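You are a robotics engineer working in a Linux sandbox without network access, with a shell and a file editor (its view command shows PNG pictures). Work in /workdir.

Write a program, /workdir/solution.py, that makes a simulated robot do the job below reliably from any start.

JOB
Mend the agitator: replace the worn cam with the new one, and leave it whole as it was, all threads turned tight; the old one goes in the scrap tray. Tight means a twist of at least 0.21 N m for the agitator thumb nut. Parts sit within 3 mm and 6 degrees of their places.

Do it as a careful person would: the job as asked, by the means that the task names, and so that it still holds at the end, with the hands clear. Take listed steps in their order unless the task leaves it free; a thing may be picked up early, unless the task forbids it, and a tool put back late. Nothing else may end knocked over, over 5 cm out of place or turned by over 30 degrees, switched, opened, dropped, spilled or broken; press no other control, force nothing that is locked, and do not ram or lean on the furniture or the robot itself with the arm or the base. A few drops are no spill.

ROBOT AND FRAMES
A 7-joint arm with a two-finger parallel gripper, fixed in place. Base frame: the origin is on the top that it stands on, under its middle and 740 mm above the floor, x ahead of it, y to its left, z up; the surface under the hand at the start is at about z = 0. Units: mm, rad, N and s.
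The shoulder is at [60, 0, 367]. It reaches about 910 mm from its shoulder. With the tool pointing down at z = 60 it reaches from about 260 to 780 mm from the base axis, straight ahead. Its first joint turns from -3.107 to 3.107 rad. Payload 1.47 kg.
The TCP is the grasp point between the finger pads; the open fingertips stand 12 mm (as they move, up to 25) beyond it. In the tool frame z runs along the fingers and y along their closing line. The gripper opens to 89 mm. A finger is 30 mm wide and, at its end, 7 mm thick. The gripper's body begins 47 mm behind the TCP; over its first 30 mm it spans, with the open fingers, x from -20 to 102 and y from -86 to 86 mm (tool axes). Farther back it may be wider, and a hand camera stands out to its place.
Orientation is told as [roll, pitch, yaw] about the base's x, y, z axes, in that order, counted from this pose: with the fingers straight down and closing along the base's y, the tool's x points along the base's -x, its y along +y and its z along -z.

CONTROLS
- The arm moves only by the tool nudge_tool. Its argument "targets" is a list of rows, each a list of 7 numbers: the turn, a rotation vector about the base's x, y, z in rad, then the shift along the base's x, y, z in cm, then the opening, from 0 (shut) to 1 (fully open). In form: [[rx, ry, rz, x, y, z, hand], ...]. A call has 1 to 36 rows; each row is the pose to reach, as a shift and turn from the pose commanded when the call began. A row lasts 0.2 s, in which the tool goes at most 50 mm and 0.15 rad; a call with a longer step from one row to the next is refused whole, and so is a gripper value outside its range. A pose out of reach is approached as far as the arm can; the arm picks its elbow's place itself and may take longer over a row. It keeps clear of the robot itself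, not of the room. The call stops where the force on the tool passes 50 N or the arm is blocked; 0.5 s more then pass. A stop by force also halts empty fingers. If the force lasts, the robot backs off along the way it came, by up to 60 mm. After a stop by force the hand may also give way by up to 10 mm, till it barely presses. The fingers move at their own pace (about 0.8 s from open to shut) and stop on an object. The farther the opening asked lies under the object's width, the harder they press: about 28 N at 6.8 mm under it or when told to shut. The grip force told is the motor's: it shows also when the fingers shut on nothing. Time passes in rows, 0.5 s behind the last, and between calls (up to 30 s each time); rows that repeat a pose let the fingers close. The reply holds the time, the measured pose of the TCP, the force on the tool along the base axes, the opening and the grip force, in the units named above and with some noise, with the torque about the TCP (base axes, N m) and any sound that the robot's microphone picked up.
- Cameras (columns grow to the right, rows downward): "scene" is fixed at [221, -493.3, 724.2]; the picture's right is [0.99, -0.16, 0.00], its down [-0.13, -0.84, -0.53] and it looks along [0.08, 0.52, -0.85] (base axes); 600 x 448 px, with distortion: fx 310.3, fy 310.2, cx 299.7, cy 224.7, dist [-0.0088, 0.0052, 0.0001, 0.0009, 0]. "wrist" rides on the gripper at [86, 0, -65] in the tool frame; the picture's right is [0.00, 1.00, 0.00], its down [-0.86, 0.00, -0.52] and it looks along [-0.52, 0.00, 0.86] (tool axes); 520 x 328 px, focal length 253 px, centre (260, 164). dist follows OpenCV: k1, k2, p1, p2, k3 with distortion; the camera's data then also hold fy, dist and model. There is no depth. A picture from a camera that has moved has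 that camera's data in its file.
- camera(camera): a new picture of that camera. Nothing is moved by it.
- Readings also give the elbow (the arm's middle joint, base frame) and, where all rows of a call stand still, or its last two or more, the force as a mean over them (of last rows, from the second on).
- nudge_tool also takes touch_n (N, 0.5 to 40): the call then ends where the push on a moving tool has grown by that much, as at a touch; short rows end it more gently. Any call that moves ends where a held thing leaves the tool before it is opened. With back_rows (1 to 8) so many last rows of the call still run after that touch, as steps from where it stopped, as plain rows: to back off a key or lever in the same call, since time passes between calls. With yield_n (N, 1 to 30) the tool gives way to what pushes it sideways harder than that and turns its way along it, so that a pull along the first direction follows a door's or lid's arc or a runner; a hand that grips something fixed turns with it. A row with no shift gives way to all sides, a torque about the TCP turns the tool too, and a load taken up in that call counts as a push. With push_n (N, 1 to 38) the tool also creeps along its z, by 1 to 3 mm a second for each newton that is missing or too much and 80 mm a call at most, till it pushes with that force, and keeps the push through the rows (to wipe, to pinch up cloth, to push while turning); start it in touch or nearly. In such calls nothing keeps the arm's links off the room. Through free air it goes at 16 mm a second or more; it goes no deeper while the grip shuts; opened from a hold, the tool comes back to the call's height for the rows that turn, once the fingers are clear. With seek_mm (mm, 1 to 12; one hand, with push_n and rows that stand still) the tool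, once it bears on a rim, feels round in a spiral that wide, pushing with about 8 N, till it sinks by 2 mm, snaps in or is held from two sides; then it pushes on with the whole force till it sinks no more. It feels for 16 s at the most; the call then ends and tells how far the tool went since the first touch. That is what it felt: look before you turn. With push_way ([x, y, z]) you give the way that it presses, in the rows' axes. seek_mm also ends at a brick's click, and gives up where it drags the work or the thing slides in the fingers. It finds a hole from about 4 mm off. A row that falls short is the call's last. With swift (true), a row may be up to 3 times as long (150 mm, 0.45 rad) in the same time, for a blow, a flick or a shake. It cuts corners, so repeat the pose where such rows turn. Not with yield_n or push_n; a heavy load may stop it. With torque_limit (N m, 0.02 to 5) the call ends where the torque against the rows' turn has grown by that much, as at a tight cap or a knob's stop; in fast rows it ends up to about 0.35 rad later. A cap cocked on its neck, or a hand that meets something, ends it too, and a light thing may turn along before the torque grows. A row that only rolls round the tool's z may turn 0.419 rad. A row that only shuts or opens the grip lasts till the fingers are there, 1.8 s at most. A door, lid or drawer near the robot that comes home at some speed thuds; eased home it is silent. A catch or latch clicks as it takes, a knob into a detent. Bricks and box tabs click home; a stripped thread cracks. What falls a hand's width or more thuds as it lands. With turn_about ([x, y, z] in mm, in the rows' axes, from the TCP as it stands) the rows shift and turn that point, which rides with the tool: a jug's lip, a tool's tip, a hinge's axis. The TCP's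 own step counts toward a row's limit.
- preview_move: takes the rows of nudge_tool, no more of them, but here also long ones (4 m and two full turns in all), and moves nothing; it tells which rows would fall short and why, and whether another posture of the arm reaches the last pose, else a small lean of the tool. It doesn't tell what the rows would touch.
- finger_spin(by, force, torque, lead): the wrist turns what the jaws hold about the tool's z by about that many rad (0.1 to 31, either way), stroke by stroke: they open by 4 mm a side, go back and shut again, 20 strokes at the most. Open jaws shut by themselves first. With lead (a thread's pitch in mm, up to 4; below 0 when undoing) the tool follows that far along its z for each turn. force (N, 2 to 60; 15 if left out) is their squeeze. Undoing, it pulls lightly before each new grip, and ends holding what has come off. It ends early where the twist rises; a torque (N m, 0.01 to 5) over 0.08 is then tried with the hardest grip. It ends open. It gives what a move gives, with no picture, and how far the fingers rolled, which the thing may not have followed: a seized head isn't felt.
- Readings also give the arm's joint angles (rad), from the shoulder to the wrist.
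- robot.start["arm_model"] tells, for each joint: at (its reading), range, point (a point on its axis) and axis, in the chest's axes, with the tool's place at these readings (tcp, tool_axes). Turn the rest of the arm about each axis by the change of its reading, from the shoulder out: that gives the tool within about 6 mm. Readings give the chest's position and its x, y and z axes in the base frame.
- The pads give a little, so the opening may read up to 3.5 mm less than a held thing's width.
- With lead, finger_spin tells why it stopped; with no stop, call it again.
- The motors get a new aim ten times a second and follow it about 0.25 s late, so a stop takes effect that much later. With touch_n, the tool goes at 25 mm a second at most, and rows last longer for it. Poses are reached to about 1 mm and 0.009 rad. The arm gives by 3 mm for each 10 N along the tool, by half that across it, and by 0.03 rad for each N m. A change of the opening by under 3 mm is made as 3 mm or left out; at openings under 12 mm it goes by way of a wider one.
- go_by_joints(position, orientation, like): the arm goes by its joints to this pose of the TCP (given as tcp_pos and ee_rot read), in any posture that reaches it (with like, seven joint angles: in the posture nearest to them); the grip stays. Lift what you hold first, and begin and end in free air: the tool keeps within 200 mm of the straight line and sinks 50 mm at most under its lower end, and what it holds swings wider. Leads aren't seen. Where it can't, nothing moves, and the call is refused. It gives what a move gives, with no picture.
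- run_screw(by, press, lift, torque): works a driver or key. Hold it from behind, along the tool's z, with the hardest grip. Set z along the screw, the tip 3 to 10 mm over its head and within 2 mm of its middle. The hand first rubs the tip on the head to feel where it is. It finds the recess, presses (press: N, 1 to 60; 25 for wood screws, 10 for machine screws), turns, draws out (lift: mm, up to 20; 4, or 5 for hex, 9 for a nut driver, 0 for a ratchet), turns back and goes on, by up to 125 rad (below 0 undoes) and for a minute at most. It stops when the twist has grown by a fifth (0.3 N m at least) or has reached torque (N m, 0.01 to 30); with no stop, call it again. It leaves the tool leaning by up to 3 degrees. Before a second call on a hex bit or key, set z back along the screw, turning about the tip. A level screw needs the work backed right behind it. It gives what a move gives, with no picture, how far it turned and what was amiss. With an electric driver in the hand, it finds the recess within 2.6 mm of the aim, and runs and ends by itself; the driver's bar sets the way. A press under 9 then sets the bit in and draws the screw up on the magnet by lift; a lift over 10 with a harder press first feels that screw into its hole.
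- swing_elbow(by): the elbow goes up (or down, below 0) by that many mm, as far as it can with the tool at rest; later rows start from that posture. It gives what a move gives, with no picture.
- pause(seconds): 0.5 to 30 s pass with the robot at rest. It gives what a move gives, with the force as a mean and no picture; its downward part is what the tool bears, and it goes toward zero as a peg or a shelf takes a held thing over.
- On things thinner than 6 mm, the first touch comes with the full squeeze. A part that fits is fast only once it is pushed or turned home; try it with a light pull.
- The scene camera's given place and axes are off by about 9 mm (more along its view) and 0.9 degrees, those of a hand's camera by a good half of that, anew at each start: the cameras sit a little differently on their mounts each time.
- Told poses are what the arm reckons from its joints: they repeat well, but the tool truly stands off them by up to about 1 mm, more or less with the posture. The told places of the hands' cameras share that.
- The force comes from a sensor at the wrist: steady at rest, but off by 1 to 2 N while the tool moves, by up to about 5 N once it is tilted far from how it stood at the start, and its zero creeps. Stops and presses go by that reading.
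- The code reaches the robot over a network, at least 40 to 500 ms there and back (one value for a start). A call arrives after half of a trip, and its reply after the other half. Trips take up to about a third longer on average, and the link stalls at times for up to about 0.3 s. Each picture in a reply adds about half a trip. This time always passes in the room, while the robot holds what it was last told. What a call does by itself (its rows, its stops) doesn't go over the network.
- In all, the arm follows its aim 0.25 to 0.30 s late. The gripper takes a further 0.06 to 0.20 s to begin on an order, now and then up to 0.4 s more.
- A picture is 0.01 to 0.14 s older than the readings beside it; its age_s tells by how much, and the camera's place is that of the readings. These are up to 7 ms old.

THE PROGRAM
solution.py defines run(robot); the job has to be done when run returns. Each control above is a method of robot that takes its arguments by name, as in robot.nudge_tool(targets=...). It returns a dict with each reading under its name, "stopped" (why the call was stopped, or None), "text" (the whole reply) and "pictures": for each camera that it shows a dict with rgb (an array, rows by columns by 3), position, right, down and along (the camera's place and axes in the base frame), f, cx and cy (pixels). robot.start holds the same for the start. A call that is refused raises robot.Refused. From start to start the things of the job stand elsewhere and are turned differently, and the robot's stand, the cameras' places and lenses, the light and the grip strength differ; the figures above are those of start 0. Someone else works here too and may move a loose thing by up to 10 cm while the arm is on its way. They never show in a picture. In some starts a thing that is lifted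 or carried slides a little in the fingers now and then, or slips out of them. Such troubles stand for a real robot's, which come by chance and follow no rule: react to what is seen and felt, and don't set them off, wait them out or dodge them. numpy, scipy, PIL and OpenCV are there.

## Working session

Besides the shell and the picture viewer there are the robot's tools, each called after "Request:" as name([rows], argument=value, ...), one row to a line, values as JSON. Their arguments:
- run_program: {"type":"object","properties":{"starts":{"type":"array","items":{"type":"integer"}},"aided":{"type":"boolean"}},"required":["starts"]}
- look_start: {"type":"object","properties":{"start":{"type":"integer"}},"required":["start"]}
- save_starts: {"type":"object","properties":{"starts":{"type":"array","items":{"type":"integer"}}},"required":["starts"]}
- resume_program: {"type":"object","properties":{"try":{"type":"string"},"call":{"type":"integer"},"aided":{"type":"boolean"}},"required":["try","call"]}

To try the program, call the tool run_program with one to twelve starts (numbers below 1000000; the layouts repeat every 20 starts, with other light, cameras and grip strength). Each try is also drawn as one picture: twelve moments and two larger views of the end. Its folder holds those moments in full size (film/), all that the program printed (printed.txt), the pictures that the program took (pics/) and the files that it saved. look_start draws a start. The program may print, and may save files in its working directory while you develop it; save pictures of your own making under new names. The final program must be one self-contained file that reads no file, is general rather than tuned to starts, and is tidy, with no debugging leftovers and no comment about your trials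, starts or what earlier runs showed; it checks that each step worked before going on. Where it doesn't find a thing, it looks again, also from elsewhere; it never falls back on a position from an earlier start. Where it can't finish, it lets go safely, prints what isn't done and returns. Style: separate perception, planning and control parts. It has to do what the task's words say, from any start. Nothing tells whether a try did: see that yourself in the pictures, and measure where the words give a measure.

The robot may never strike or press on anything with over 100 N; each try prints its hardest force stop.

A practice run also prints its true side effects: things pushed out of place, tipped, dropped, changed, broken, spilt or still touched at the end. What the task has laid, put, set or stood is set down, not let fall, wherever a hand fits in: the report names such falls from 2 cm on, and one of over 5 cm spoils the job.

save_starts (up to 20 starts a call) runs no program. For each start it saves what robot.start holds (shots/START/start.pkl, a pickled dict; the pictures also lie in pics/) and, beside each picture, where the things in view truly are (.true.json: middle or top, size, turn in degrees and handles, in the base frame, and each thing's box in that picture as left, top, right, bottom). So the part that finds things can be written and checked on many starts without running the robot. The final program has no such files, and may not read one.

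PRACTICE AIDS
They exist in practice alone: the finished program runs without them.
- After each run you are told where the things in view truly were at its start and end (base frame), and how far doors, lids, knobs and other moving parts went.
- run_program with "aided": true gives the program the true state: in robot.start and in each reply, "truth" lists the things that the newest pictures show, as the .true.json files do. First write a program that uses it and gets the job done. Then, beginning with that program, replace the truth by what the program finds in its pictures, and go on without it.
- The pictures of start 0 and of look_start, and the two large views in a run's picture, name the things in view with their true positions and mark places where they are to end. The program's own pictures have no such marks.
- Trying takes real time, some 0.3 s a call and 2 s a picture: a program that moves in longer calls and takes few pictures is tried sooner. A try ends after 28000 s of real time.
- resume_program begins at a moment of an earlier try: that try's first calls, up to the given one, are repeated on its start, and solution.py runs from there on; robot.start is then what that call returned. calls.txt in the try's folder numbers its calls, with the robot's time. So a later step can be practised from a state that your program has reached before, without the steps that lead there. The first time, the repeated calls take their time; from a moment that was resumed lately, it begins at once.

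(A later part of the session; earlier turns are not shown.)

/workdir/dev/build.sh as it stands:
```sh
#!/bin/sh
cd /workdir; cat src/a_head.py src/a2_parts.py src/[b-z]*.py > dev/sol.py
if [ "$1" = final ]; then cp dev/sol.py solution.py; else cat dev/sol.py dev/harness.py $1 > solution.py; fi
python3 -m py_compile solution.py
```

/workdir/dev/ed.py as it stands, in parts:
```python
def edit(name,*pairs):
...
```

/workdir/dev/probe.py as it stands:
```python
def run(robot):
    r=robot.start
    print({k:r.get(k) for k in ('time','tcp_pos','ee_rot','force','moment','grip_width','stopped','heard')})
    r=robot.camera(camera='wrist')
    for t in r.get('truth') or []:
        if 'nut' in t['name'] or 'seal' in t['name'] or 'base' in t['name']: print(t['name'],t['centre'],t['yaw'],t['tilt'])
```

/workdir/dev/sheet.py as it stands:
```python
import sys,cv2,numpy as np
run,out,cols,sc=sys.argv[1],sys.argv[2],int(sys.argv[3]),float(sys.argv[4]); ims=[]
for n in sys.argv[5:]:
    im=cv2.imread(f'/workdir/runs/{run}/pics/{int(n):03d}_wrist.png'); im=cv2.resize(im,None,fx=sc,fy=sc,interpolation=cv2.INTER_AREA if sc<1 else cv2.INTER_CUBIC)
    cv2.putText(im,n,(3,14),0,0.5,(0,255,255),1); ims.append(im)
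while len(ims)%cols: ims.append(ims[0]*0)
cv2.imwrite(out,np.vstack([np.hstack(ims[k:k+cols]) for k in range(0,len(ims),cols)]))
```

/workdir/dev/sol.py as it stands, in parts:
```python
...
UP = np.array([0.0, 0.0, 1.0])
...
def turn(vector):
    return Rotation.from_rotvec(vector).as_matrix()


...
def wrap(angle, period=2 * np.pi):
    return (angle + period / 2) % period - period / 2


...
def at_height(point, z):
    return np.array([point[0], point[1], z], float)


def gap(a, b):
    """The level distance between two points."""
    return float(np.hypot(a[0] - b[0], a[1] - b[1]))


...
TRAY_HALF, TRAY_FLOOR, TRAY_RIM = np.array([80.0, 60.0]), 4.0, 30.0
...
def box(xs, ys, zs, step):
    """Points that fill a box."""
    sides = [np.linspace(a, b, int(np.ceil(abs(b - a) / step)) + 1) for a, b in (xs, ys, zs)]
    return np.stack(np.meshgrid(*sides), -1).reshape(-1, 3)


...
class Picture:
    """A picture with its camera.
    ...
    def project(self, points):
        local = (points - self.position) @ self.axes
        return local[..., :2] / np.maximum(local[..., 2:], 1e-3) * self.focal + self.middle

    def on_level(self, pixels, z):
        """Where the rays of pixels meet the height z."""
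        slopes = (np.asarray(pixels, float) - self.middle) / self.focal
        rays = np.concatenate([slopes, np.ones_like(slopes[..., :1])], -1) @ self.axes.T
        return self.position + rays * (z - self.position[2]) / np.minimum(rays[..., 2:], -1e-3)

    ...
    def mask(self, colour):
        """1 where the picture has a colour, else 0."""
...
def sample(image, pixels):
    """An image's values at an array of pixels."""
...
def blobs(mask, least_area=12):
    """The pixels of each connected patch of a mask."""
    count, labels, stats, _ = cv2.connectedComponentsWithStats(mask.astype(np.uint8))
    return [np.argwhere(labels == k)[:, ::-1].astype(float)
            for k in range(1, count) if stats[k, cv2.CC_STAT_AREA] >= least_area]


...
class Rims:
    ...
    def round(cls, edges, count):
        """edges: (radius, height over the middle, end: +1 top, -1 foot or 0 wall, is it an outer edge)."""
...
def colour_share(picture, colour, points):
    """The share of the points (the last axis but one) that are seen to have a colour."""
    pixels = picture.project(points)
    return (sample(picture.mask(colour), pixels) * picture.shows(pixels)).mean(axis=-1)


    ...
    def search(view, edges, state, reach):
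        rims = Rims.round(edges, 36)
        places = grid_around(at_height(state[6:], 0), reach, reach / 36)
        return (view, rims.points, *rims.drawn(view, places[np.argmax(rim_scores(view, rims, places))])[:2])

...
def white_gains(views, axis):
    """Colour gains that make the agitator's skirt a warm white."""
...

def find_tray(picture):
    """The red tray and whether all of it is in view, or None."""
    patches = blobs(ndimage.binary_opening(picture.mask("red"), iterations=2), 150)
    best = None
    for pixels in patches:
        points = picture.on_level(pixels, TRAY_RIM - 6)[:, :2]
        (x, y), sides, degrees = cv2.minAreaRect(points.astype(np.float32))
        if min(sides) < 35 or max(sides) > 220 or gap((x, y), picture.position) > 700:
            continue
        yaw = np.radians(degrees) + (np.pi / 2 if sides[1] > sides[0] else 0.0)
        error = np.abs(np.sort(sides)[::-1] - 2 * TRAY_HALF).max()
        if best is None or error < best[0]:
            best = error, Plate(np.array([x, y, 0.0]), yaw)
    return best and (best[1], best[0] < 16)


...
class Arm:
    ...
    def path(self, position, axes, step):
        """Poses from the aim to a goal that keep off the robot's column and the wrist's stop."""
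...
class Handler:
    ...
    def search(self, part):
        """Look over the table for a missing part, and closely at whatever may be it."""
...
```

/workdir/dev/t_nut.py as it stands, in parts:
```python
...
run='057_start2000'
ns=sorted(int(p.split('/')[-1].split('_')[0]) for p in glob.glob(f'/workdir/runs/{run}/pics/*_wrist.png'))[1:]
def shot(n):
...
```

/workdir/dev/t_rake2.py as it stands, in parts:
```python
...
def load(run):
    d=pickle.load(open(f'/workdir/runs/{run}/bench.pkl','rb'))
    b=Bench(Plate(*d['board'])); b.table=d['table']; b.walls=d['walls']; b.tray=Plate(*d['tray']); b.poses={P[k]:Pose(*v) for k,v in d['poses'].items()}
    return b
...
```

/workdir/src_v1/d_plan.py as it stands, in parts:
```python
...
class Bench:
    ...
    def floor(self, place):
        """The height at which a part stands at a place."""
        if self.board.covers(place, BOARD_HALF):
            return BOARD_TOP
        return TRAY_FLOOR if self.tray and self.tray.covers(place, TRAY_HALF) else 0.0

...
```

View /workdir/pics/mis.png

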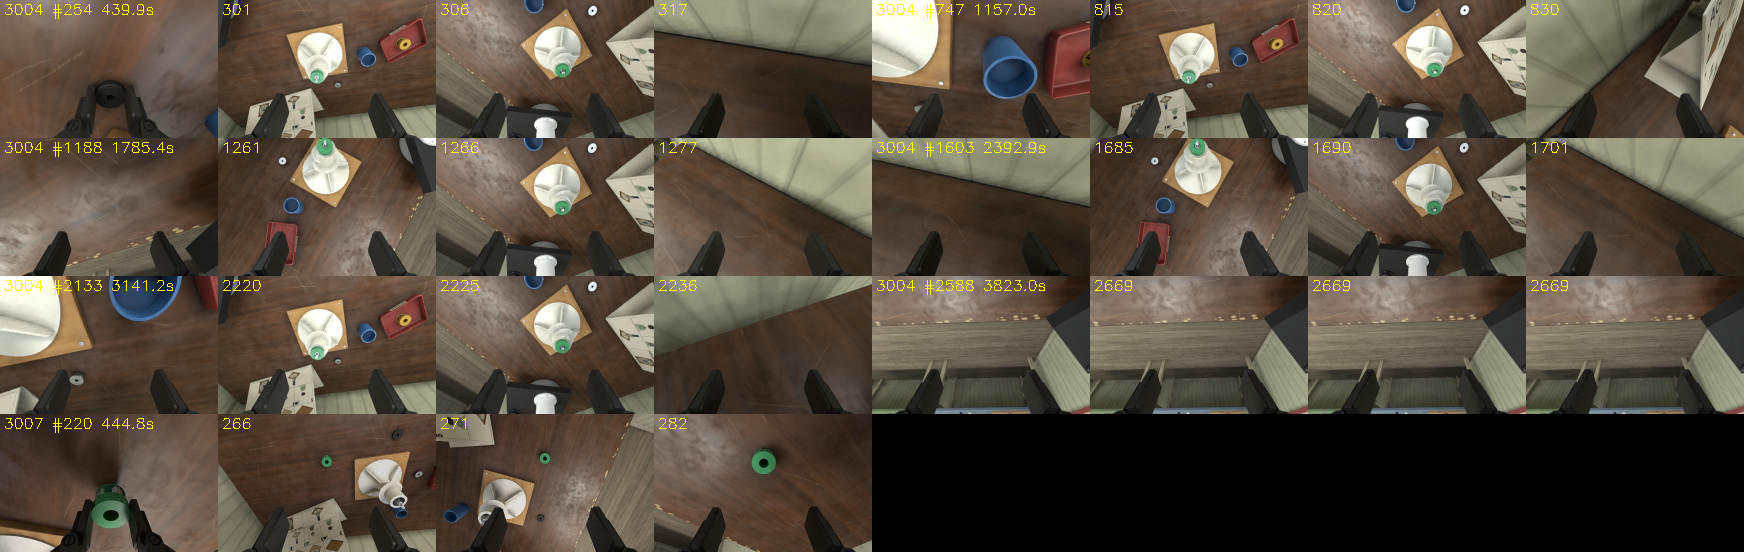

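```bash
cd /workdir && cat dev/slips.py | head -30; cat dev/t_slide.py | head -20; cp dev/probe.py solution.py; ls runs/068_start3006/pics | grep wrist.png | sed 's/_wrist.png//' | tr '\n' ' '
```

```text
import glob,re,numpy as np
for f in sorted(glob.glob('/workdir/runs/*/log.txt')):
    d=f.split('/')[-2]
    gym='_gsend' in open(f.replace('log.txt','solution.py')).read()
    L=open(f).read().split('\n')
    for i,l in enumerate(L):
        if 'TROUBLE' in l and 'slipped' in l:
            p=next((re.search(r' p\[([^]]*)\]',x) for x in L[i::-1] if ' p[' in x),None)
            if not p: continue
            p=np.array(eval(p.group(1)))
            t=None;name=None
            for x in L[i+1:i+400]:
                if 'TROUBLE' in x: break
                m=re.search(r'= (?:find_anyhow|likely_places) (softener cup|thumb nut|seal|worn cam|new cam)',x)
                if m:
                    name=name or m.group(1)
                    m2=re.search(r'TRUE \[([^]]*)\] y\S+ t(\S+)',x)
                    if m2 and m.group(1)==name: t=np.array(eval(m2.group(1))); tilt=m2.group(2); break
            print(d[:3],d[9:],'G' if gym else 'N',(name or '?')[:8],f'z{p[2]:.0f}', f'd{np.hypot(*(t-p)[:2]):.0f} z{t[2]:.0f} t{tilt}' if t is not None else 'none')
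import sys; sys.path.insert(0,'/workdir/dev')
from zoom import *
for d in sorted(glob.glob('/workdir/runs/'+sys.argv[1])):
    S=pickle.load(open(d+'/shots.pkl','rb')); out=[]; ref=None
    for s in S:
        for name,tn in TN.items():
            t=[t for t in s['truth'] or [] if t['name']==tn]
            if not t: continue
            g=(np.array(t[0]['centre'])-s['pos'])@s['axes']
            if s['where'].endswith('note_grip>look') and np.hypot(*g[:2])<15 and abs(s['width']-P[name].width)<3.5: ref=(name,g)
            elif s['held']==name and ref and ref[0]==name:
                dd=g-ref[1]
                if np.linalg.norm(dd)>1.7: out.append(f"{name[-4:]} {dd[0]:.0f},{dd[2]:.0f} t{t[0]['tilt']}")
    print(d[-12:],'; '.join(out))
000 005 009 013 017 020 025 029 032 042 050 058 158 165 171 180 187 193 200 205 212 217 223 228 233 241 244 249 260 265 271 276 281 288 293 298 303 311 317 323 329 334 340 345 350 355 360 366 371 376 381 385 390 397 406 412 417 423 435 441 447 454 461 525 530 535 541 546 551 557 562 567 572 577 582 596 601 607 616 631 
```

Request:
resume_program(try="068_start3004", call=252, aided=true)

```text
start 3004: the program ran to its end; ended at 436 s after 1 calls; force stops 0; side effects: ag seal is still touched; picture: runs/069_start3004/film.png
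truly, at the start (base frame, mm): agitator base middle [465.0, 15.0, 86.0], turned -135.0 degrees; agitator auger middle [465.0, 15.0, 131.0], turned -135.0 degrees; new cam middle [309.0, -147.0, 17.0], turned -114.0 degrees; softener cup middle [465.0, 15.0, 214.0], turned -135.0 degrees; scrap top [720.0, 259.0, 4.0], turned -111.0 degrees
truly, at the end (base frame, mm): agitator base middle [465.0, 15.0, 86.0], turned -135.0 degrees; agitator auger middle [465.0, 15.0, 131.0], turned -135.0 degrees; new cam middle [466.0, 16.0, 173.0], turned -49.0 degrees; agitator seal middle [491.0, 246.0, 231.0], turned -114.0 degrees; agitator thumb nut middle [636.0, -79.0, 7.0], turned -134.0 degrees; softener cup middle [626.0, 130.0, 38.0], turned -123.0 degrees; worn cam middle [722.0, 257.0, 21.0], turned -140.0 degrees; scrap top [720.0, 259.0, 4.0], turned -111.0 degrees; scrap tray middle [720.0, 259.0, 15.0], turned -111.0 degrees
{'time': 435.5, 'tcp_pos': [490.6, 246.0, 254.2], 'ee_rot': [-0.002, -0.001, -1.986], 'force': [0.0, 0.2, -0.1], 'moment': [-0.04, 0.01, 0.0], 'grip_width': 34.8, 'stopped': None, 'heard': None}
agitator base [465.0, 15.0, 86.0] -135.0 0
agitator seal [491.0, 246.0, 230.0] -114.0 0
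agitator thumb nut [636.0, -79.0, 7.0] -134.0 0
```

Request:
resume_program(try="068_start3004", call=253, aided=true)

```text
start 3004: the program ran to its end; ended at 438 s after 1 calls; force stops 0; side effects: ag seal is still touched; picture: runs/070_start3004/film.png
truly, at the start (base frame, mm): agitator base middle [465.0, 15.0, 86.0], turned -135.0 degrees; agitator auger middle [465.0, 15.0, 131.0], turned -135.0 degrees; new cam middle [309.0, -147.0, 17.0], turned -114.0 degrees; softener cup middle [465.0, 15.0, 214.0], turned -135.0 degrees; scrap top [720.0, 259.0, 4.0], turned -111.0 degrees
truly, at the end (base frame, mm): agitator base middle [465.0, 15.0, 86.0], turned -135.0 degrees; agitator auger middle [465.0, 15.0, 131.0], turned -135.0 degrees; new cam middle [466.0, 16.0, 173.0], turned -49.0 degrees; agitator seal middle [465.0, 16.0, 233.0], turned -172.0 degrees; agitator thumb nut middle [636.0, -79.0, 7.0], turned -134.0 degrees; softener cup middle [626.0, 130.0, 38.0], turned -123.0 degrees; worn cam middle [722.0, 257.0, 21.0], turned -140.0 degrees; scrap top [720.0, 259.0, 4.0], turned -111.0 degrees; scrap tray middle [720.0, 259.0, 15.0], turned -111.0 degrees
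{'time': 437.8, 'tcp_pos': [465.1, 15.9, 257.5], 'ee_rot': [0.005, 0.005, -3.013], 'force': [0.2, 0.3, -0.1], 'moment': [-0.06, -0.01, 0.01], 'grip_width': 34.8, 'stopped': None, 'heard': None}
agitator base [465.0, 15.0, 86.0] -135.0 0
agitator seal [465.0, 16.0, 233.0] -173.0 0
agitator thumb nut [636.0, -79.0, 7.0] -134.0 0
```

```bash
cd /workdir && cp keep/solution_068.py solution.py
```

```text
(no output)
```

```bash
cd /workdir && python3 dev/sheet.py 068_start3006 pics/s.png 6 0.55 303 311 317 323 329 334 350 366 381 397 406 412 530 535 551 567 577 582
```

```text
(no output)
```

View /workdir/pics/s.png

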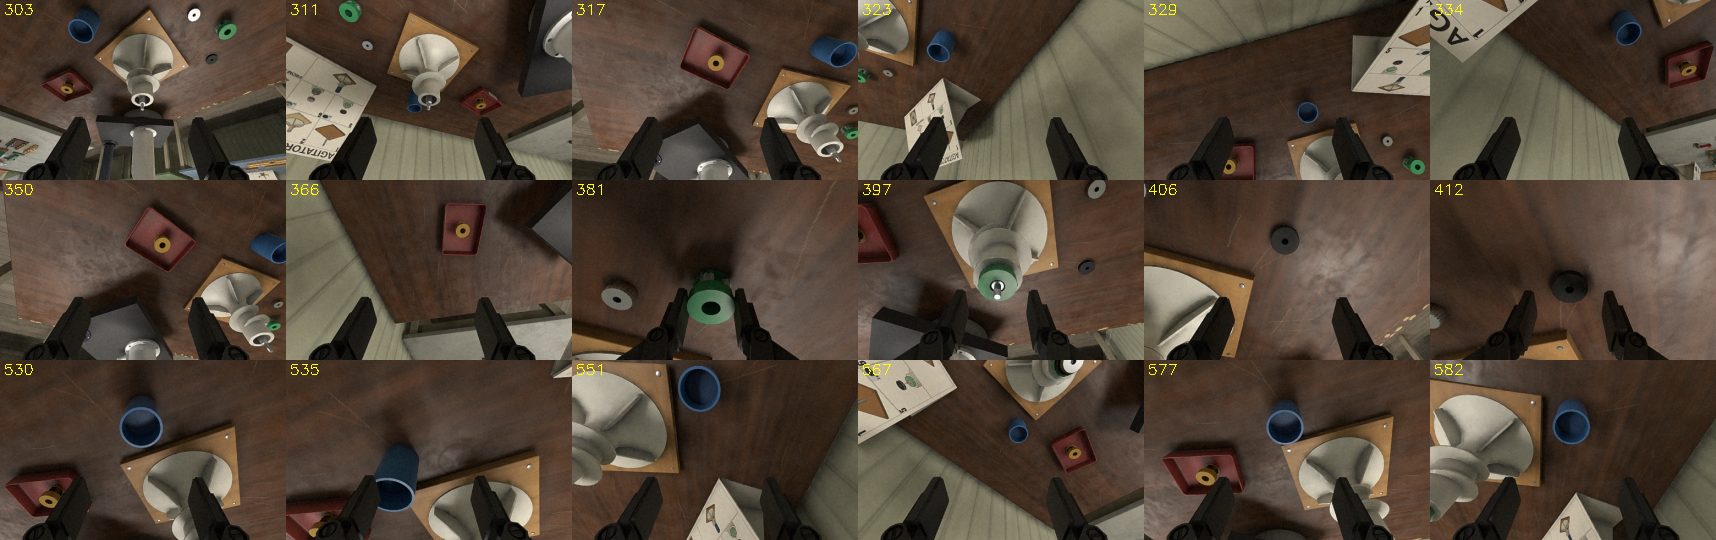

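View /workdir/pics/verify.png

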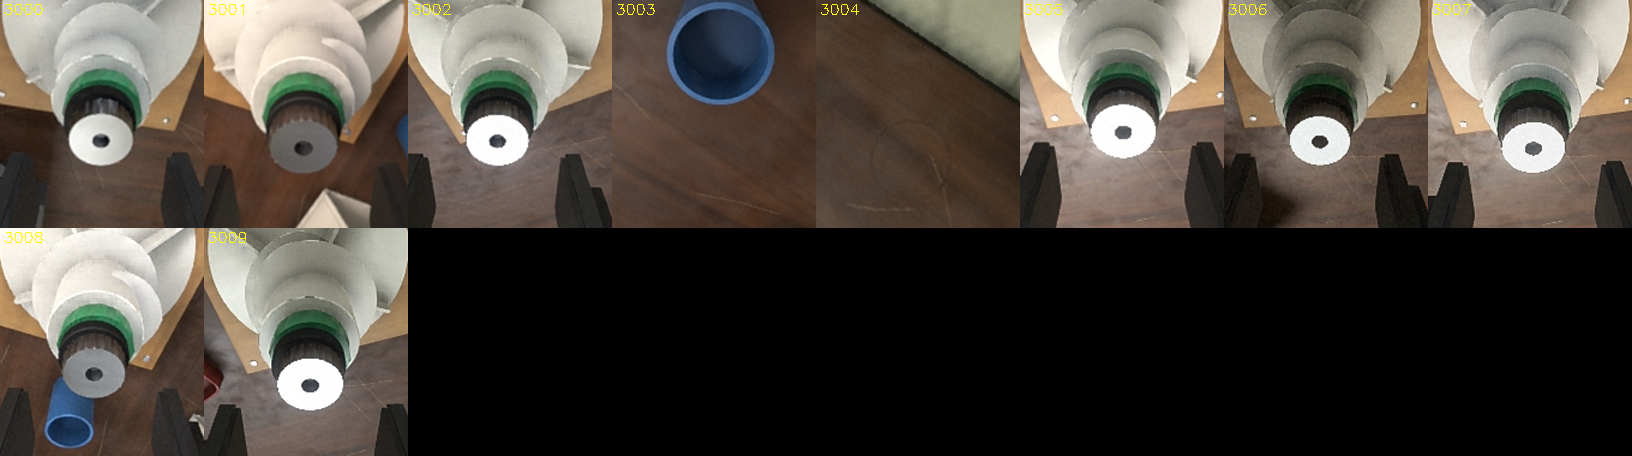

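```bash
cd /workdir && cat src/b_picture.py | sed -n 1,100p; cat runs/068_start3006/pics/317_wrist.json | tr -d ' \n' | cut -c1-500; grep -n "in_tray\|\.tray" src/*.py | wc -l
```

```text
# ======================================================================================
# Perception: pictures
# ======================================================================================

# Hue range (degrees), saturation range and value range of each colour.
COLOURS = {
    "blue": ((190, 240), (0.36, 1.0), (0.06, 2.0)),
    "green": ((110, 175), (0.18, 1.0), (0.08, 2.0)),
    "ochre": ((31, 60), (0.55, 1.0), (0.15, 2.0)),
    "red": ((-25, 9), (0.45, 1.0), (0.12, 2.0)),
    "board": ((20, 50), (0.33, 0.85), (0.33, 2.0)),
    "black": ((-180, 180), (0.0, 0.30), (0.0, 0.40)),
    "steel": ((-180, 180), (0.0, 0.36), (0.12, 2.0)),
    "white": ((-180, 180), (0.0, 0.28), (0.36, 2.0)),
}


class Picture:
    """A picture with its camera.

    mount corrects the told camera by a turn and a shift in its own axes, gains balance its
    white, hidden marks the pixels that the hand covers, and auger is where that stands, if known.
    """

    def __init__(self, shot, mount=(0.0,) * 6, gains=(1.0,) * 3, auger=None):
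        self.shot, self.auger = shot, auger
        self.height, self.width = shot["rgb"].shape[:2]
        self.focal = np.array([shot["f"], shot.get("fy", shot["f"])])
        self.middle = np.array([shot["cx"], shot["cy"]]) - 0.5
        self.hidden = np.zeros((self.height, self.width), np.uint8)
        self.remount(np.asarray(mount))
        self.rebalance(gains)

    def rebalance(self, gains):
        rgb = (np.asarray(self.shot["rgb"]) / 255.0 * gains).astype(np.float32)
        self.smooth = cv2.GaussianBlur(rgb, (0, 0), 0.6)
        self.hsv = cv2.cvtColor(cv2.GaussianBlur(rgb, (0, 0), 1.0), cv2.COLOR_RGB2HSV)
        self.masks = {}

    @cached_property
    def grain(self):
        """The doubled direction of the colour gradient, as long as 1 at a clear edge."""
        across, down = (cv2.Sobel(self.smooth, -1, *order, scale=1 / 8) for order in ((1, 0), (0, 1)))
        uu, vv, uv = (cv2.GaussianBlur((a * b).sum(axis=2), (0, 0), 0.7)
                      for a, b in ((across, across), (down, down), (across, down)))
        noise = max(4 * float(np.median(uu + vv)), 1.5e-4)
        return np.stack([uu - vv, 2 * uv], -1) / (uu + vv + noise)[..., None]

    def remount(self, mount):
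        told = np.array([self.shot["right"], self.shot["down"], self.shot["along"]], float).T
        self.axes = told @ turn(mount[:3])
        self.position = np.array(self.shot["position"], float) + told @ mount[3:]

    def project(self, points):
        local = (points - self.position) @ self.axes
        return local[..., :2] / np.maximum(local[..., 2:], 1e-3) * self.focal + self.middle

    def on_level(self, pixels, z):
        """Where the rays of pixels meet the height z."""
        slopes = (np.asarray(pixels, float) - self.middle) / self.focal
        rays = np.concatenate([slopes, np.ones_like(slopes[..., :1])], -1) @ self.axes.T
        return self.position + rays * (z - self.position[2]) / np.minimum(rays[..., 2:], -1e-3)

    def shows(self, pixels, margin=1.0):
        u, v = pixels[..., 0], pixels[..., 1]
        return ((u >= margin) & (u <= self.width - 1 - margin)
                & (v >= margin) & (v <= self.height - 1 - margin))

    def sees(self, points):
        pixels = self.project(points)
        seen = self.shows(pixels) & (sample(self.hidden, pixels) < 0.5)
        return seen if self.auger is None else seen & ~out_of_sight(self.auger, self.position, points)

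    def hide(self, points):
        """Mark what lies behind a convex thing as hidden."""
        points = points[(points - self.position) @ self.axes[:, 2] > 20]
        cv2.fillConvexPoly(self.hidden, cv2.convexHull(self.project(points).astype(np.int32)), 1)

    def mask(self, colour):
        """1 where the picture has a colour, else 0."""
        if colour not in self.masks:
            (hue0, hue1), (sat0, sat1), (val0, val1) = COLOURS[colour]
            hue, sat, val = np.moveaxis(self.hsv, -1, 0)
            self.masks[colour] = (((hue - hue0) % 360 <= hue1 - hue0) & (sat >= sat0) & (sat <= sat1)
                                  & (val >= val0) & (val <= val1)).astype(np.float32)
        return self.masks[colour]


def sample(image, pixels):
    """An image's values at an array of pixels."""
    flat = np.clip(pixels, -10, 2000).astype(np.float32).reshape(-1, 2)
    rows = np.resize(flat, (len(flat) // 1000 + 1, 1000, 2))
    values = cv2.remap(image.astype(np.float32, copy=False), rows, None, cv2.INTER_LINEAR,
                       borderMode=cv2.BORDER_REPLICATE)
    return values.reshape(-1, *image.shape[2:])[:len(flat)].reshape(pixels.shape[:-1] + image.shape[2:])


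def nearest_edges(picture, pixels, normals, reach):
    """The strongest edge within reach pixels along each normal: its pixels and its contrast."""
    step = 0.25
{"position":[319.9,428.1,377.0],"right":[0.8556,-0.5177,0.001],"down":[-0.4437,-0.7323,0.5166],"along":[-0.2666,-0.4423,-0.8563],"f":253.4,"cx":260.0,"cy":164.0,"age_s":0.044}
18
```

```bash
cd /workdir/dev && cat > mk_tray.py <<'E'
import glob,json,pickle,os
from sol import *
LAY={0:((318,-160),(231,85),-97),1:((268,490),(119,713),-61),2:((318,-560),(279,-259),-55),3:((490,-268),(755,-163),161),4:((465,15),(720,259),-111),
5:((460,318),(222,393),35),6:((409,41),(255,326),-58),7:((460,318),(126,343),0),8:((536,228),(624,494),-171),9:((510,268),(266,173),23),
10:((409,41),(221,271),-51),11:((338,-30),(171,247),-66),12:((318,-260),(414,11),-102),13:((440,-318),(744,-176),-168),14:((409,41),(315,271),-63),
15:((168,-260),(267,-7),-109),16:((560,318),(316,296),16),17:((610,168),(362,62),-9),18:((318,-160),(389,196),-88),19:((218,-260),(304,-23),-81)}
def meta(p): return json.load(open(p[:-4]+'.json'))
def shot(p): return dict(meta(p),rgb=cv2.imread(p)[...,::-1])
if __name__=='__main__':
    C=[];seen=set()
    for d in sorted(glob.glob('/workdir/runs/*'))[::-1]:
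        n=int(d.split('start')[-1]); P=sorted(glob.glob(d+'/pics/*_wrist.png'),key=lambda p:int(p.split('/')[-1].split('_')[0]))[1:]
        if n in seen or len(P)<25: continue
        seen.add(n); a,t,y=LAY[n%20]; a=at_height(a,0); t=at_height(t,0)
        g=white_gains([Picture(shot(p)) for p in P[:8]],a); k=0
        for p in P[8:]:
            m=meta(p); v=t-m['position']; loc=np.array([m['right'],m['down'],m['along']])@v; px=loc[:2]/loc[2]*m['f']
            if 370<np.linalg.norm(v)<620 and abs(px[0])<25 and abs(px[1]+58)<25 and k<2: C.append((n,p,g,t,np.radians(y))); k+=1
    pickle.dump(C,open('traycases.pkl','wb')); print(len(seen),len(C))
E
python3 mk_tray.py; cat > t_tray.py <<'E'
from mk_tray import *
import sys
C=pickle.load(open('traycases.pkl','rb')); R=[]
for n,p,g,t,y in C:
    pic=Picture(shot(p),gains=g); f=find_tray(pic)
    pts=t+box((-60,60),(-40,40),(15,15),10)@turn(y*UP).T
    hsv=sample(pic.hsv,np.round(pic.project(pts))); hsv[:,0]=wrap(hsv[:,0],360)
    R.append((bool(f and f[1]),float(colour_share(pic,'red',pts)),n,p,f and gap(f[0].middle,t),f and np.degrees(wrap(f[0].yaw-y,np.pi)),np.median(hsv,0),g))
print(len(R),'not whole',sum(not r[0] for r in R),'err',np.percentile([r[4] for r in R if r[0]],[50,95,100]).round(1),'yaw',np.percentile([abs(r[5]) for r in R if r[0]],[50,95,100]).round(1))
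bad=sorted(R,key=lambda r:r[:2])[:12]; T=[]
for r in bad:
    print(r[0],round(r[1],2),r[2],r[3][-13:-10],r[4] and round(r[4]),r[6].round(2))
    pic=Picture(shot(r[3]),gains=r[7]); im=cv2.imread(r[3]); m=pic.mask('red')>0; im2=im.copy(); im2[m]=(0,255,255)
    T.append(np.vstack([im[25:195,170:350],im2[25:195,170:350]]))
cv2.imwrite('../pics/s.png',np.hstack(T[:10]))
E
python3 t_tray.py
```

```text
115 200
200 not whole 27 err [ 4.8  9.2 14.2] yaw [0.5 1.6 2. ]
False 0.0 267 253 42 [3.73 0.39 0.58]
False 0.0 262 226 None [3.39 0.39 0.66]
False 0.0 262 252 38 [3.4  0.39 0.66]
False 0.0 2016 193 65 [2.95 0.38 0.56]
False 0.03 267 313 43 [4.01 0.39 0.52]
False 0.03 2016 231 55 [3.24 0.37 0.46]
False 0.03 1022 197 36 [1.73 0.4  0.71]
False 0.04 1034 227 48 [-0.35  0.36  0.53]
False 0.04 184 217 70 [2.13 0.4  0.69]
False 0.05 1035 233 7 [6.62 0.41 0.46]
False 0.08 1035 200 8 [5.36 0.42 0.52]
False 0.09 260 202 49 [2.3  0.39 0.49]
```

View /workdir/pics/s.png

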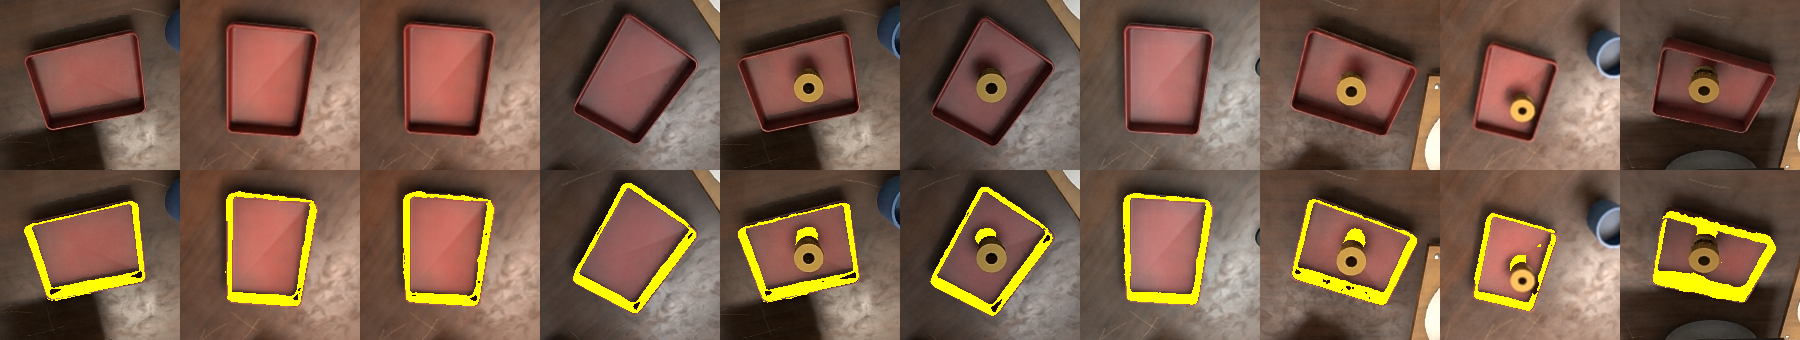

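```bash
cd /workdir/dev && cat > t_tray2.py <<'E'
from mk_tray import *
C=pickle.load(open('traycases.pkl','rb')); R=[];T=[]
out=np.vstack([box((-100,100),(s*85,s*85),(15,15),5) for s in (-1,1)]+[box((s*105,s*105),(-80,80),(15,15),5) for s in (-1,1)])
for n,p,g,t,y in C:
    pic=Picture(shot(p),gains=g); f=find_tray(pic); H=[]
    for pts in (box((-70,70),(-50,50),(15,15),5),out):
        hsv=sample(pic.hsv,np.round(pic.project(t+pts@turn(y*UP).T))); hsv[:,0]=wrap(hsv[:,0],360); H.append(hsv)
    R.append(np.r_[np.percentile(H[0][:,0],[50,80]),np.percentile(H[0][:,1],[5,50]),np.percentile(H[0][:,2],5),np.percentile(H[1][:,0],[10,50]),np.percentile(H[1][:,1],[50,90])])
    if not(f and f[1]) and R[-1][3]>0.46:
        im=cv2.imread(p); im2=im.copy(); im2[pic.mask('red')>0]=(0,255,255); print(n,R[-1].round(2),g.round(2))
        T.append(np.vstack([im[25:195,170:350],im2[25:195,170:350]]))
np.set_printoptions(suppress=True,linewidth=200)
print('tray hue50 hue80 sat5 sat50 val5 | table hue10 hue50 sat50 sat90')
for q in (0,3,50,97,100): print(q,np.percentile(R,q,axis=0).round(2))
cv2.imwrite('../pics/s.png',np.hstack(T[:10]))
E
python3 t_tray2.py; tail -20 ../src/b_picture.py
```

```text
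2020 [ 4.07  4.89  0.49  0.55  0.43  6.99 20.9   0.44  0.55] [1.02 0.99 0.98]
2020 [ 4.27 10.44  0.5   0.56  0.32  7.26 21.04  0.45  0.57] [1.02 0.99 0.98]
191 [ 5.31  9.8   0.32  0.59  0.14 18.56 21.78  0.36  0.55] [0.96 0.98 1.07]
tray hue50 hue80 sat5 sat50 val5 | table hue10 hue50 sat50 sat90
0 [-0.97  0.09  0.28  0.34  0.11 -4.04 14.4   0.22  0.32]
3 [ 0.22  1.51  0.29  0.37  0.13  8.43 16.87  0.22  0.33]
50 [ 3.24  4.8   0.36  0.45  0.25 17.95 20.57  0.3   0.4 ]
97 [ 7.04 10.46  0.47  0.57  0.43 21.98 24.33  0.44  0.64]
100 [ 8.96 17.92  0.5   0.62  0.47 23.97 25.46  0.47  0.71]
    offsets = np.arange(-reach - 1.0, reach + 1.0 + step / 2, step)
    profiles = sample(picture.smooth, pixels[:, None] + offsets[:, None] * normals[:, None])
    slope = ndimage.gaussian_filter1d(profiles, 2.0, axis=1, order=1, mode="nearest") / step
    strength = np.linalg.norm(slope, axis=2)[:, 3:-3]
    peaks = (strength[:, 1:-1] >= strength[:, :-2]) & (strength[:, 1:-1] > strength[:, 2:])
    best = np.argmax(strength[:, 1:-1] * peaks, axis=1) + 1
    rows = np.arange(len(pixels))
    before, peak, after = (strength[rows, best + k] for k in (-1, 0, 1))
    shift = np.clip(0.5 * (before - after) / np.minimum(before - 2 * peak + after, -1e-9), -1, 1)
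    edges = pixels + (offsets[best + 3] + shift * step)[:, None] * normals
    return edges, peak * (peaks.any(axis=1) & picture.shows(pixels, reach + 2))


def blobs(mask, least_area=12):
    """The pixels of each connected patch of a mask."""
    count, labels, stats, _ = cv2.connectedComponentsWithStats(mask.astype(np.uint8))
    return [np.argwhere(labels == k)[:, ::-1].astype(float)
            for k in range(1, count) if stats[k, cv2.CC_STAT_AREA] >= least_area]
```

View /workdir/pics/s.png

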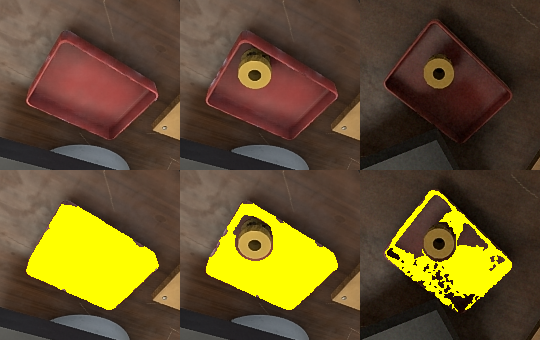

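```bash
cd /workdir/dev && cp sol.py sol_old.py && python3 - <<'E'
from ed import edit
edit('b_picture.py',('"red": ((-25, 9), (0.45, 1.0), (0.12, 2.0)),','"red": ((-25, 11.5), (0.29, 1.0), (0.05, 2.0)),'))
edit('c_find.py',
('''def find_tray(picture):''','''        (x, y), sides''','''def find_tray(picture):
    """The red tray and whether all of it is in view, or None. It covers what looks red from rim to floor."""
    red = ndimage.binary_opening(ndimage.uniform_filter(picture.mask("red"), 3) > 0.5, iterations=3)
    best = None
    for pixels in blobs(red, 150):
        points = picture.on_level(pixels, TRAY_RIM)
        points = points[sample(red, picture.project(points - (TRAY_RIM - TRAY_FLOOR) * UP)) > 0.5, :2]
        if len(points) < 100:
            continue
'''))
E
./build.sh final; cat > t_tray3.py <<'E'
import os
os.environ['OMP_NUM_THREADS']=os.environ['OPENBLAS_NUM_THREADS']='1'
from mk_tray import *
import sol_old,sys
from multiprocessing import Pool
cv2.setNumThreads(1); np.set_printoptions(suppress=True,linewidth=200,precision=1)
C=pickle.load(open('traycases.pkl','rb')); D={os.path.dirname(c[1]):c for c in C}; aimed={c[1] for c in C}
def job(d):
    n,_,g,t,y=D[d]; R=[]
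    P=sorted(glob.glob(d+'/*_wrist.png'),key=lambda p:int(p.split('/')[-1].split('_')[0]))[1:75]
    for k,p in enumerate(P):
        s=shot(p); r=[n,p,k]
        for F,Pc in ((sol_old.find_tray,sol_old.Picture),(find_tray,Picture)):
            f=F(Pc(s,gains=g)); r.append((bool(f[1]),gap(f[0].middle,t),abs(np.degrees(wrap(f[0].yaw-y,np.pi)))) if f else None)
        R.append(r)
    return R
RR=Pool(2).map(job,list(D)); R=sum(RR,[]); pickle.dump(R,open('trayres.pkl','wb'))
for j,name in ((3,'old'),(4,'new')):
    A=[r[j] for r in R if r[1] in aimed]; W=[r for r in R if r[j] and r[j][0]]
    print(name,'aimed whole',sum(bool(a and a[0]) for a in A),'/',len(A),'err',np.percentile([a[1] for a in A if a and a[0]],[50,95,100]),'| all whole',len(W),'/',len(R),np.percentile([r[j][1] for r in W],[50,95,99,100]),np.percentile([r[j][2] for r in W],[50,99,100]))
    print('  false',[(r[0],r[1][-13:-10],round(r[j][1])) for r in W if r[j][1]>20][:12])
    S=[(rs[0][0],sorted(filter(None,[r[j] for r in rs[:8]]),key=lambda a:not a[0])[:1]) for rs in RR]
    print('  survey none',sum(not s for n,s in S),'far',[(n,round(s[0][1])) for n,s in S if s and s[0][1]>40])
print([(r[0],r[1][-13:-10],r[4]) for r in R if r[1] in aimed and not(r[4] and r[4][0])][:10])
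E
timeout 570 python3 t_tray3.py
```

```text
old aimed whole 171 / 198 err [ 4.8  9.2 14.2] | all whole 997 / 5960 [ 6.1 16.2 22.4 33.7] [ 0.5  3.4 90. ]
  false [(3009, '447', 28), (3000, '396', 34), (2017, '283', 21), (252, '260', 22), (252, '345', 21), (252, '381', 21), (240, '230', 26), (240, '239', 26), (1020, '511', 31), (1027, '020', 20), (1027, '029', 33), (1027, '228', 22)]
  survey none 0 far [(266, 47), (1033, 75), (1026, 44)]
new aimed whole 198 / 198 err [ 4.6  9.2 14.8] | all whole 2010 / 5960 [ 5.7 14.3 18.5 41.3] [ 0.5  3.4 62.6]
  false [(3009, '465', 24), (2015, '031', 41), (2013, '024', 32), (2003, '008', 23), (1027, '178', 20), (1015, '031', 39), (198, '031', 20), (198, '046', 23), (198, '304', 22), (198, '434', 21), (198, '439', 21)]
  survey none 0 far []
[]
```

```bash
cd /workdir && cat > dev/t_silent.py <<'E'
import glob,re,collections,numpy as np
K=collections.defaultdict(list); SC=collections.defaultdict(list); n=0; pushes=collections.Counter(); tw=[]
for f in sorted(glob.glob('/workdir/runs/*/log.txt')):
    d=f.split('/')[-2]
    if int(d[:3])<31: continue
    n+=1; d=d.replace('_start','_'); where=''; L=open(f).read().split('\n')
    for i,l in enumerate(L):
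        if ' PIC ' in l: where='>'.join(l.split()[-1].split('>')[-3:-1])
        m=re.match(r'   = (spot_agitator|calibrate|find_standing|find_in_hand|tighten|feel_cup_floor) (.*?) ?(None|False)',l)
        if m: K[m[1],m[2],where if m[1].startswith('find') else ''].append(d)
        m=re.match(r'   = find_standing (.*?) \[.* sc(\S+)',l)
        if m: SC[m[1],where.split('>')[-1]].append((float(m[2]),d))
        if l.startswith('   = tighten') and 'True' in l: tw.append((float(re.search(r'Mz(\S+)',L[i-1])[1]),d))
    pushes[sum('snap_cup>push' in l for l in L),sum('snap_cup>bob' in l for l in L)]+=1
print(n)
for k,v in sorted(K.items()): print(*k,len(v),v[-3:])
for k,v in sorted(SC.items()): print(*k,len(v),[x[0] for x in sorted(v)[:4]],sorted(v)[0][1])
print(pushes,sorted(tw)[:4])
E
python3 dev/t_silent.py
```

```text
120
feel_cup_floor   4 ['056_243', '056_246', '056_246']
find_in_hand new cam park>set_down 1 ['056_248']
find_in_hand softener cup park>set_down 1 ['052_206']
find_in_hand thumb nut park>set_down 1 ['040_160']
find_standing new cam close_on>note_grip 1 ['043_186']
find_standing new cam fetch>pick_up 5 ['048_1035', '054_222', '064_2022']
find_standing seal close_on>note_grip 5 ['042_191', '042_197', '056_240']
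find_standing seal fetch>pick_up 4 ['036_151', '042_191', '067_270']
find_standing softener cup close_on>note_grip 4 ['052_213', '052_215', '056_240']
find_standing softener cup fetch>pick_up 3 ['036_140', '036_143', '065_262']
find_standing thumb nut fetch>pick_up 2 ['033_126', '056_257']
find_standing thumb nut remove>pick_up 2 ['033_126', '033_126']
new cam look_at 156 [0.88, 0.9, 0.9, 0.91] 065_264
new cam note_grip 138 [0.6, 0.69, 0.72, 0.72] 045_185
new cam park 43 [0.64, 0.8, 0.81, 0.82] 042_194
new cam pick_up 139 [0.67, 0.8, 0.81, 0.82] 045_185
new cam see_seated 71 [0.58, 0.59, 0.59, 0.61] 056_245
new cam None | TRUE note_grip 1 [0.33] 043_186
new cam None | TRUE pick_up 5 [0.03, 0.03, 0.04, 0.04] 031_119
seal look_at 118 [0.63, 0.64, 0.64, 0.64] 036_152
seal note_grip 197 [0.45, 0.45, 0.46, 0.47] 031_114
seal park 96 [0.63, 0.64, 0.69, 0.7] 048_1035
seal pick_up 113 [0.64, 0.68, 0.68, 0.69] 042_188
seal see_seated 67 [0.54, 0.56, 0.59, 0.59] 042_191
seal None | TRUE note_grip 5 [0.39, 0.42, 0.42, 0.45] 042_191
seal None | TRUE pick_up 4 [0.03, 0.03, 0.05, 0.09] 033_128
softener cup look_at 112 [0.86, 0.87, 0.87, 0.87] 044_197
softener cup note_grip 202 [0.52, 0.54, 0.54, 0.55] 042_188
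softener cup park 112 [0.64, 0.71, 0.72, 0.73] 056_240
softener cup pick_up 92 [0.68, 0.72, 0.74, 0.75] 045_185
softener cup see_seated 129 [0.81, 0.86, 0.86, 0.87] 065_260
softener cup None | TRUE note_grip 4 [0.22, 0.26, 0.26, 0.26] 052_215
softener cup None | TRUE pick_up 3 [0.04, 0.05, 0.07] 036_140
thumb nut look_at 141 [0.49, 0.51, 0.51, 0.52] 033_126
thumb nut note_grip 245 [0.57, 0.68, 0.71, 0.73] 039_167
thumb nut park 123 [0.76, 0.76, 0.78, 0.81] 041_163
thumb nut pick_up 153 [0.46, 0.48, 0.67, 0.68] 033_126
thumb nut see_seated 67 [0.7, 0.72, 0.73, 0.74] 031_123
thumb nut None | TRUE pick_up 4 [0.03, 0.35, 0.44, 0.45] 056_257
worn cam look_at 82 [0.75, 0.76, 0.82, 0.82] 036_140
worn cam note_grip 86 [0.45, 0.48, 0.49, 0.49] 033_125
worn cam pick_up 10 [0.68, 0.72, 0.76, 0.76] 056_243
Counter({(0, 0): 59, (2, 0): 31, (3, 0): 25, (1, 0): 5}) [(0.4, '036_140'), (0.4, '065_262'), (0.41, '042_181'), (0.41, '048_1020')]
```

```bash
cd /workdir && dev/build.sh final && cp solution.py keep/solution_071.py && rm -rf keep/src_071 && cp -r src keep/src_071; awk 'length>120' solution.py; grep -A19 "^def find_tray" solution.py; grep -c "_log\|harness" solution.py
```

```text
def find_tray(picture):
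    """The red tray and whether all of it is in view, or None. It covers what looks red from rim to floor."""
    red = ndimage.binary_opening(ndimage.uniform_filter(picture.mask("red"), 3) > 0.5, iterations=3)
    best = None
    for pixels in blobs(red, 150):
        points = picture.on_level(pixels, TRAY_RIM)
        points = points[sample(red, picture.project(points - (TRAY_RIM - TRAY_FLOOR) * UP)) > 0.5, :2]
        if len(points) < 100:
            continue
        (x, y), sides, degrees = cv2.minAreaRect(points.astype(np.float32))
        if min(sides) < 35 or max(sides) > 220 or gap((x, y), picture.position) > 700:
            continue
        yaw = np.radians(degrees) + (np.pi / 2 if sides[1] > sides[0] else 0.0)
        error = np.abs(np.sort(sides)[::-1] - 2 * TRAY_HALF).max()
        if best is None or error < best[0]:
            best = error, Plate(np.array([x, y, 0.0]), yaw)
    return best and (best[1], best[0] < 16)


def standing_scores(picture, part, middles):
0
```

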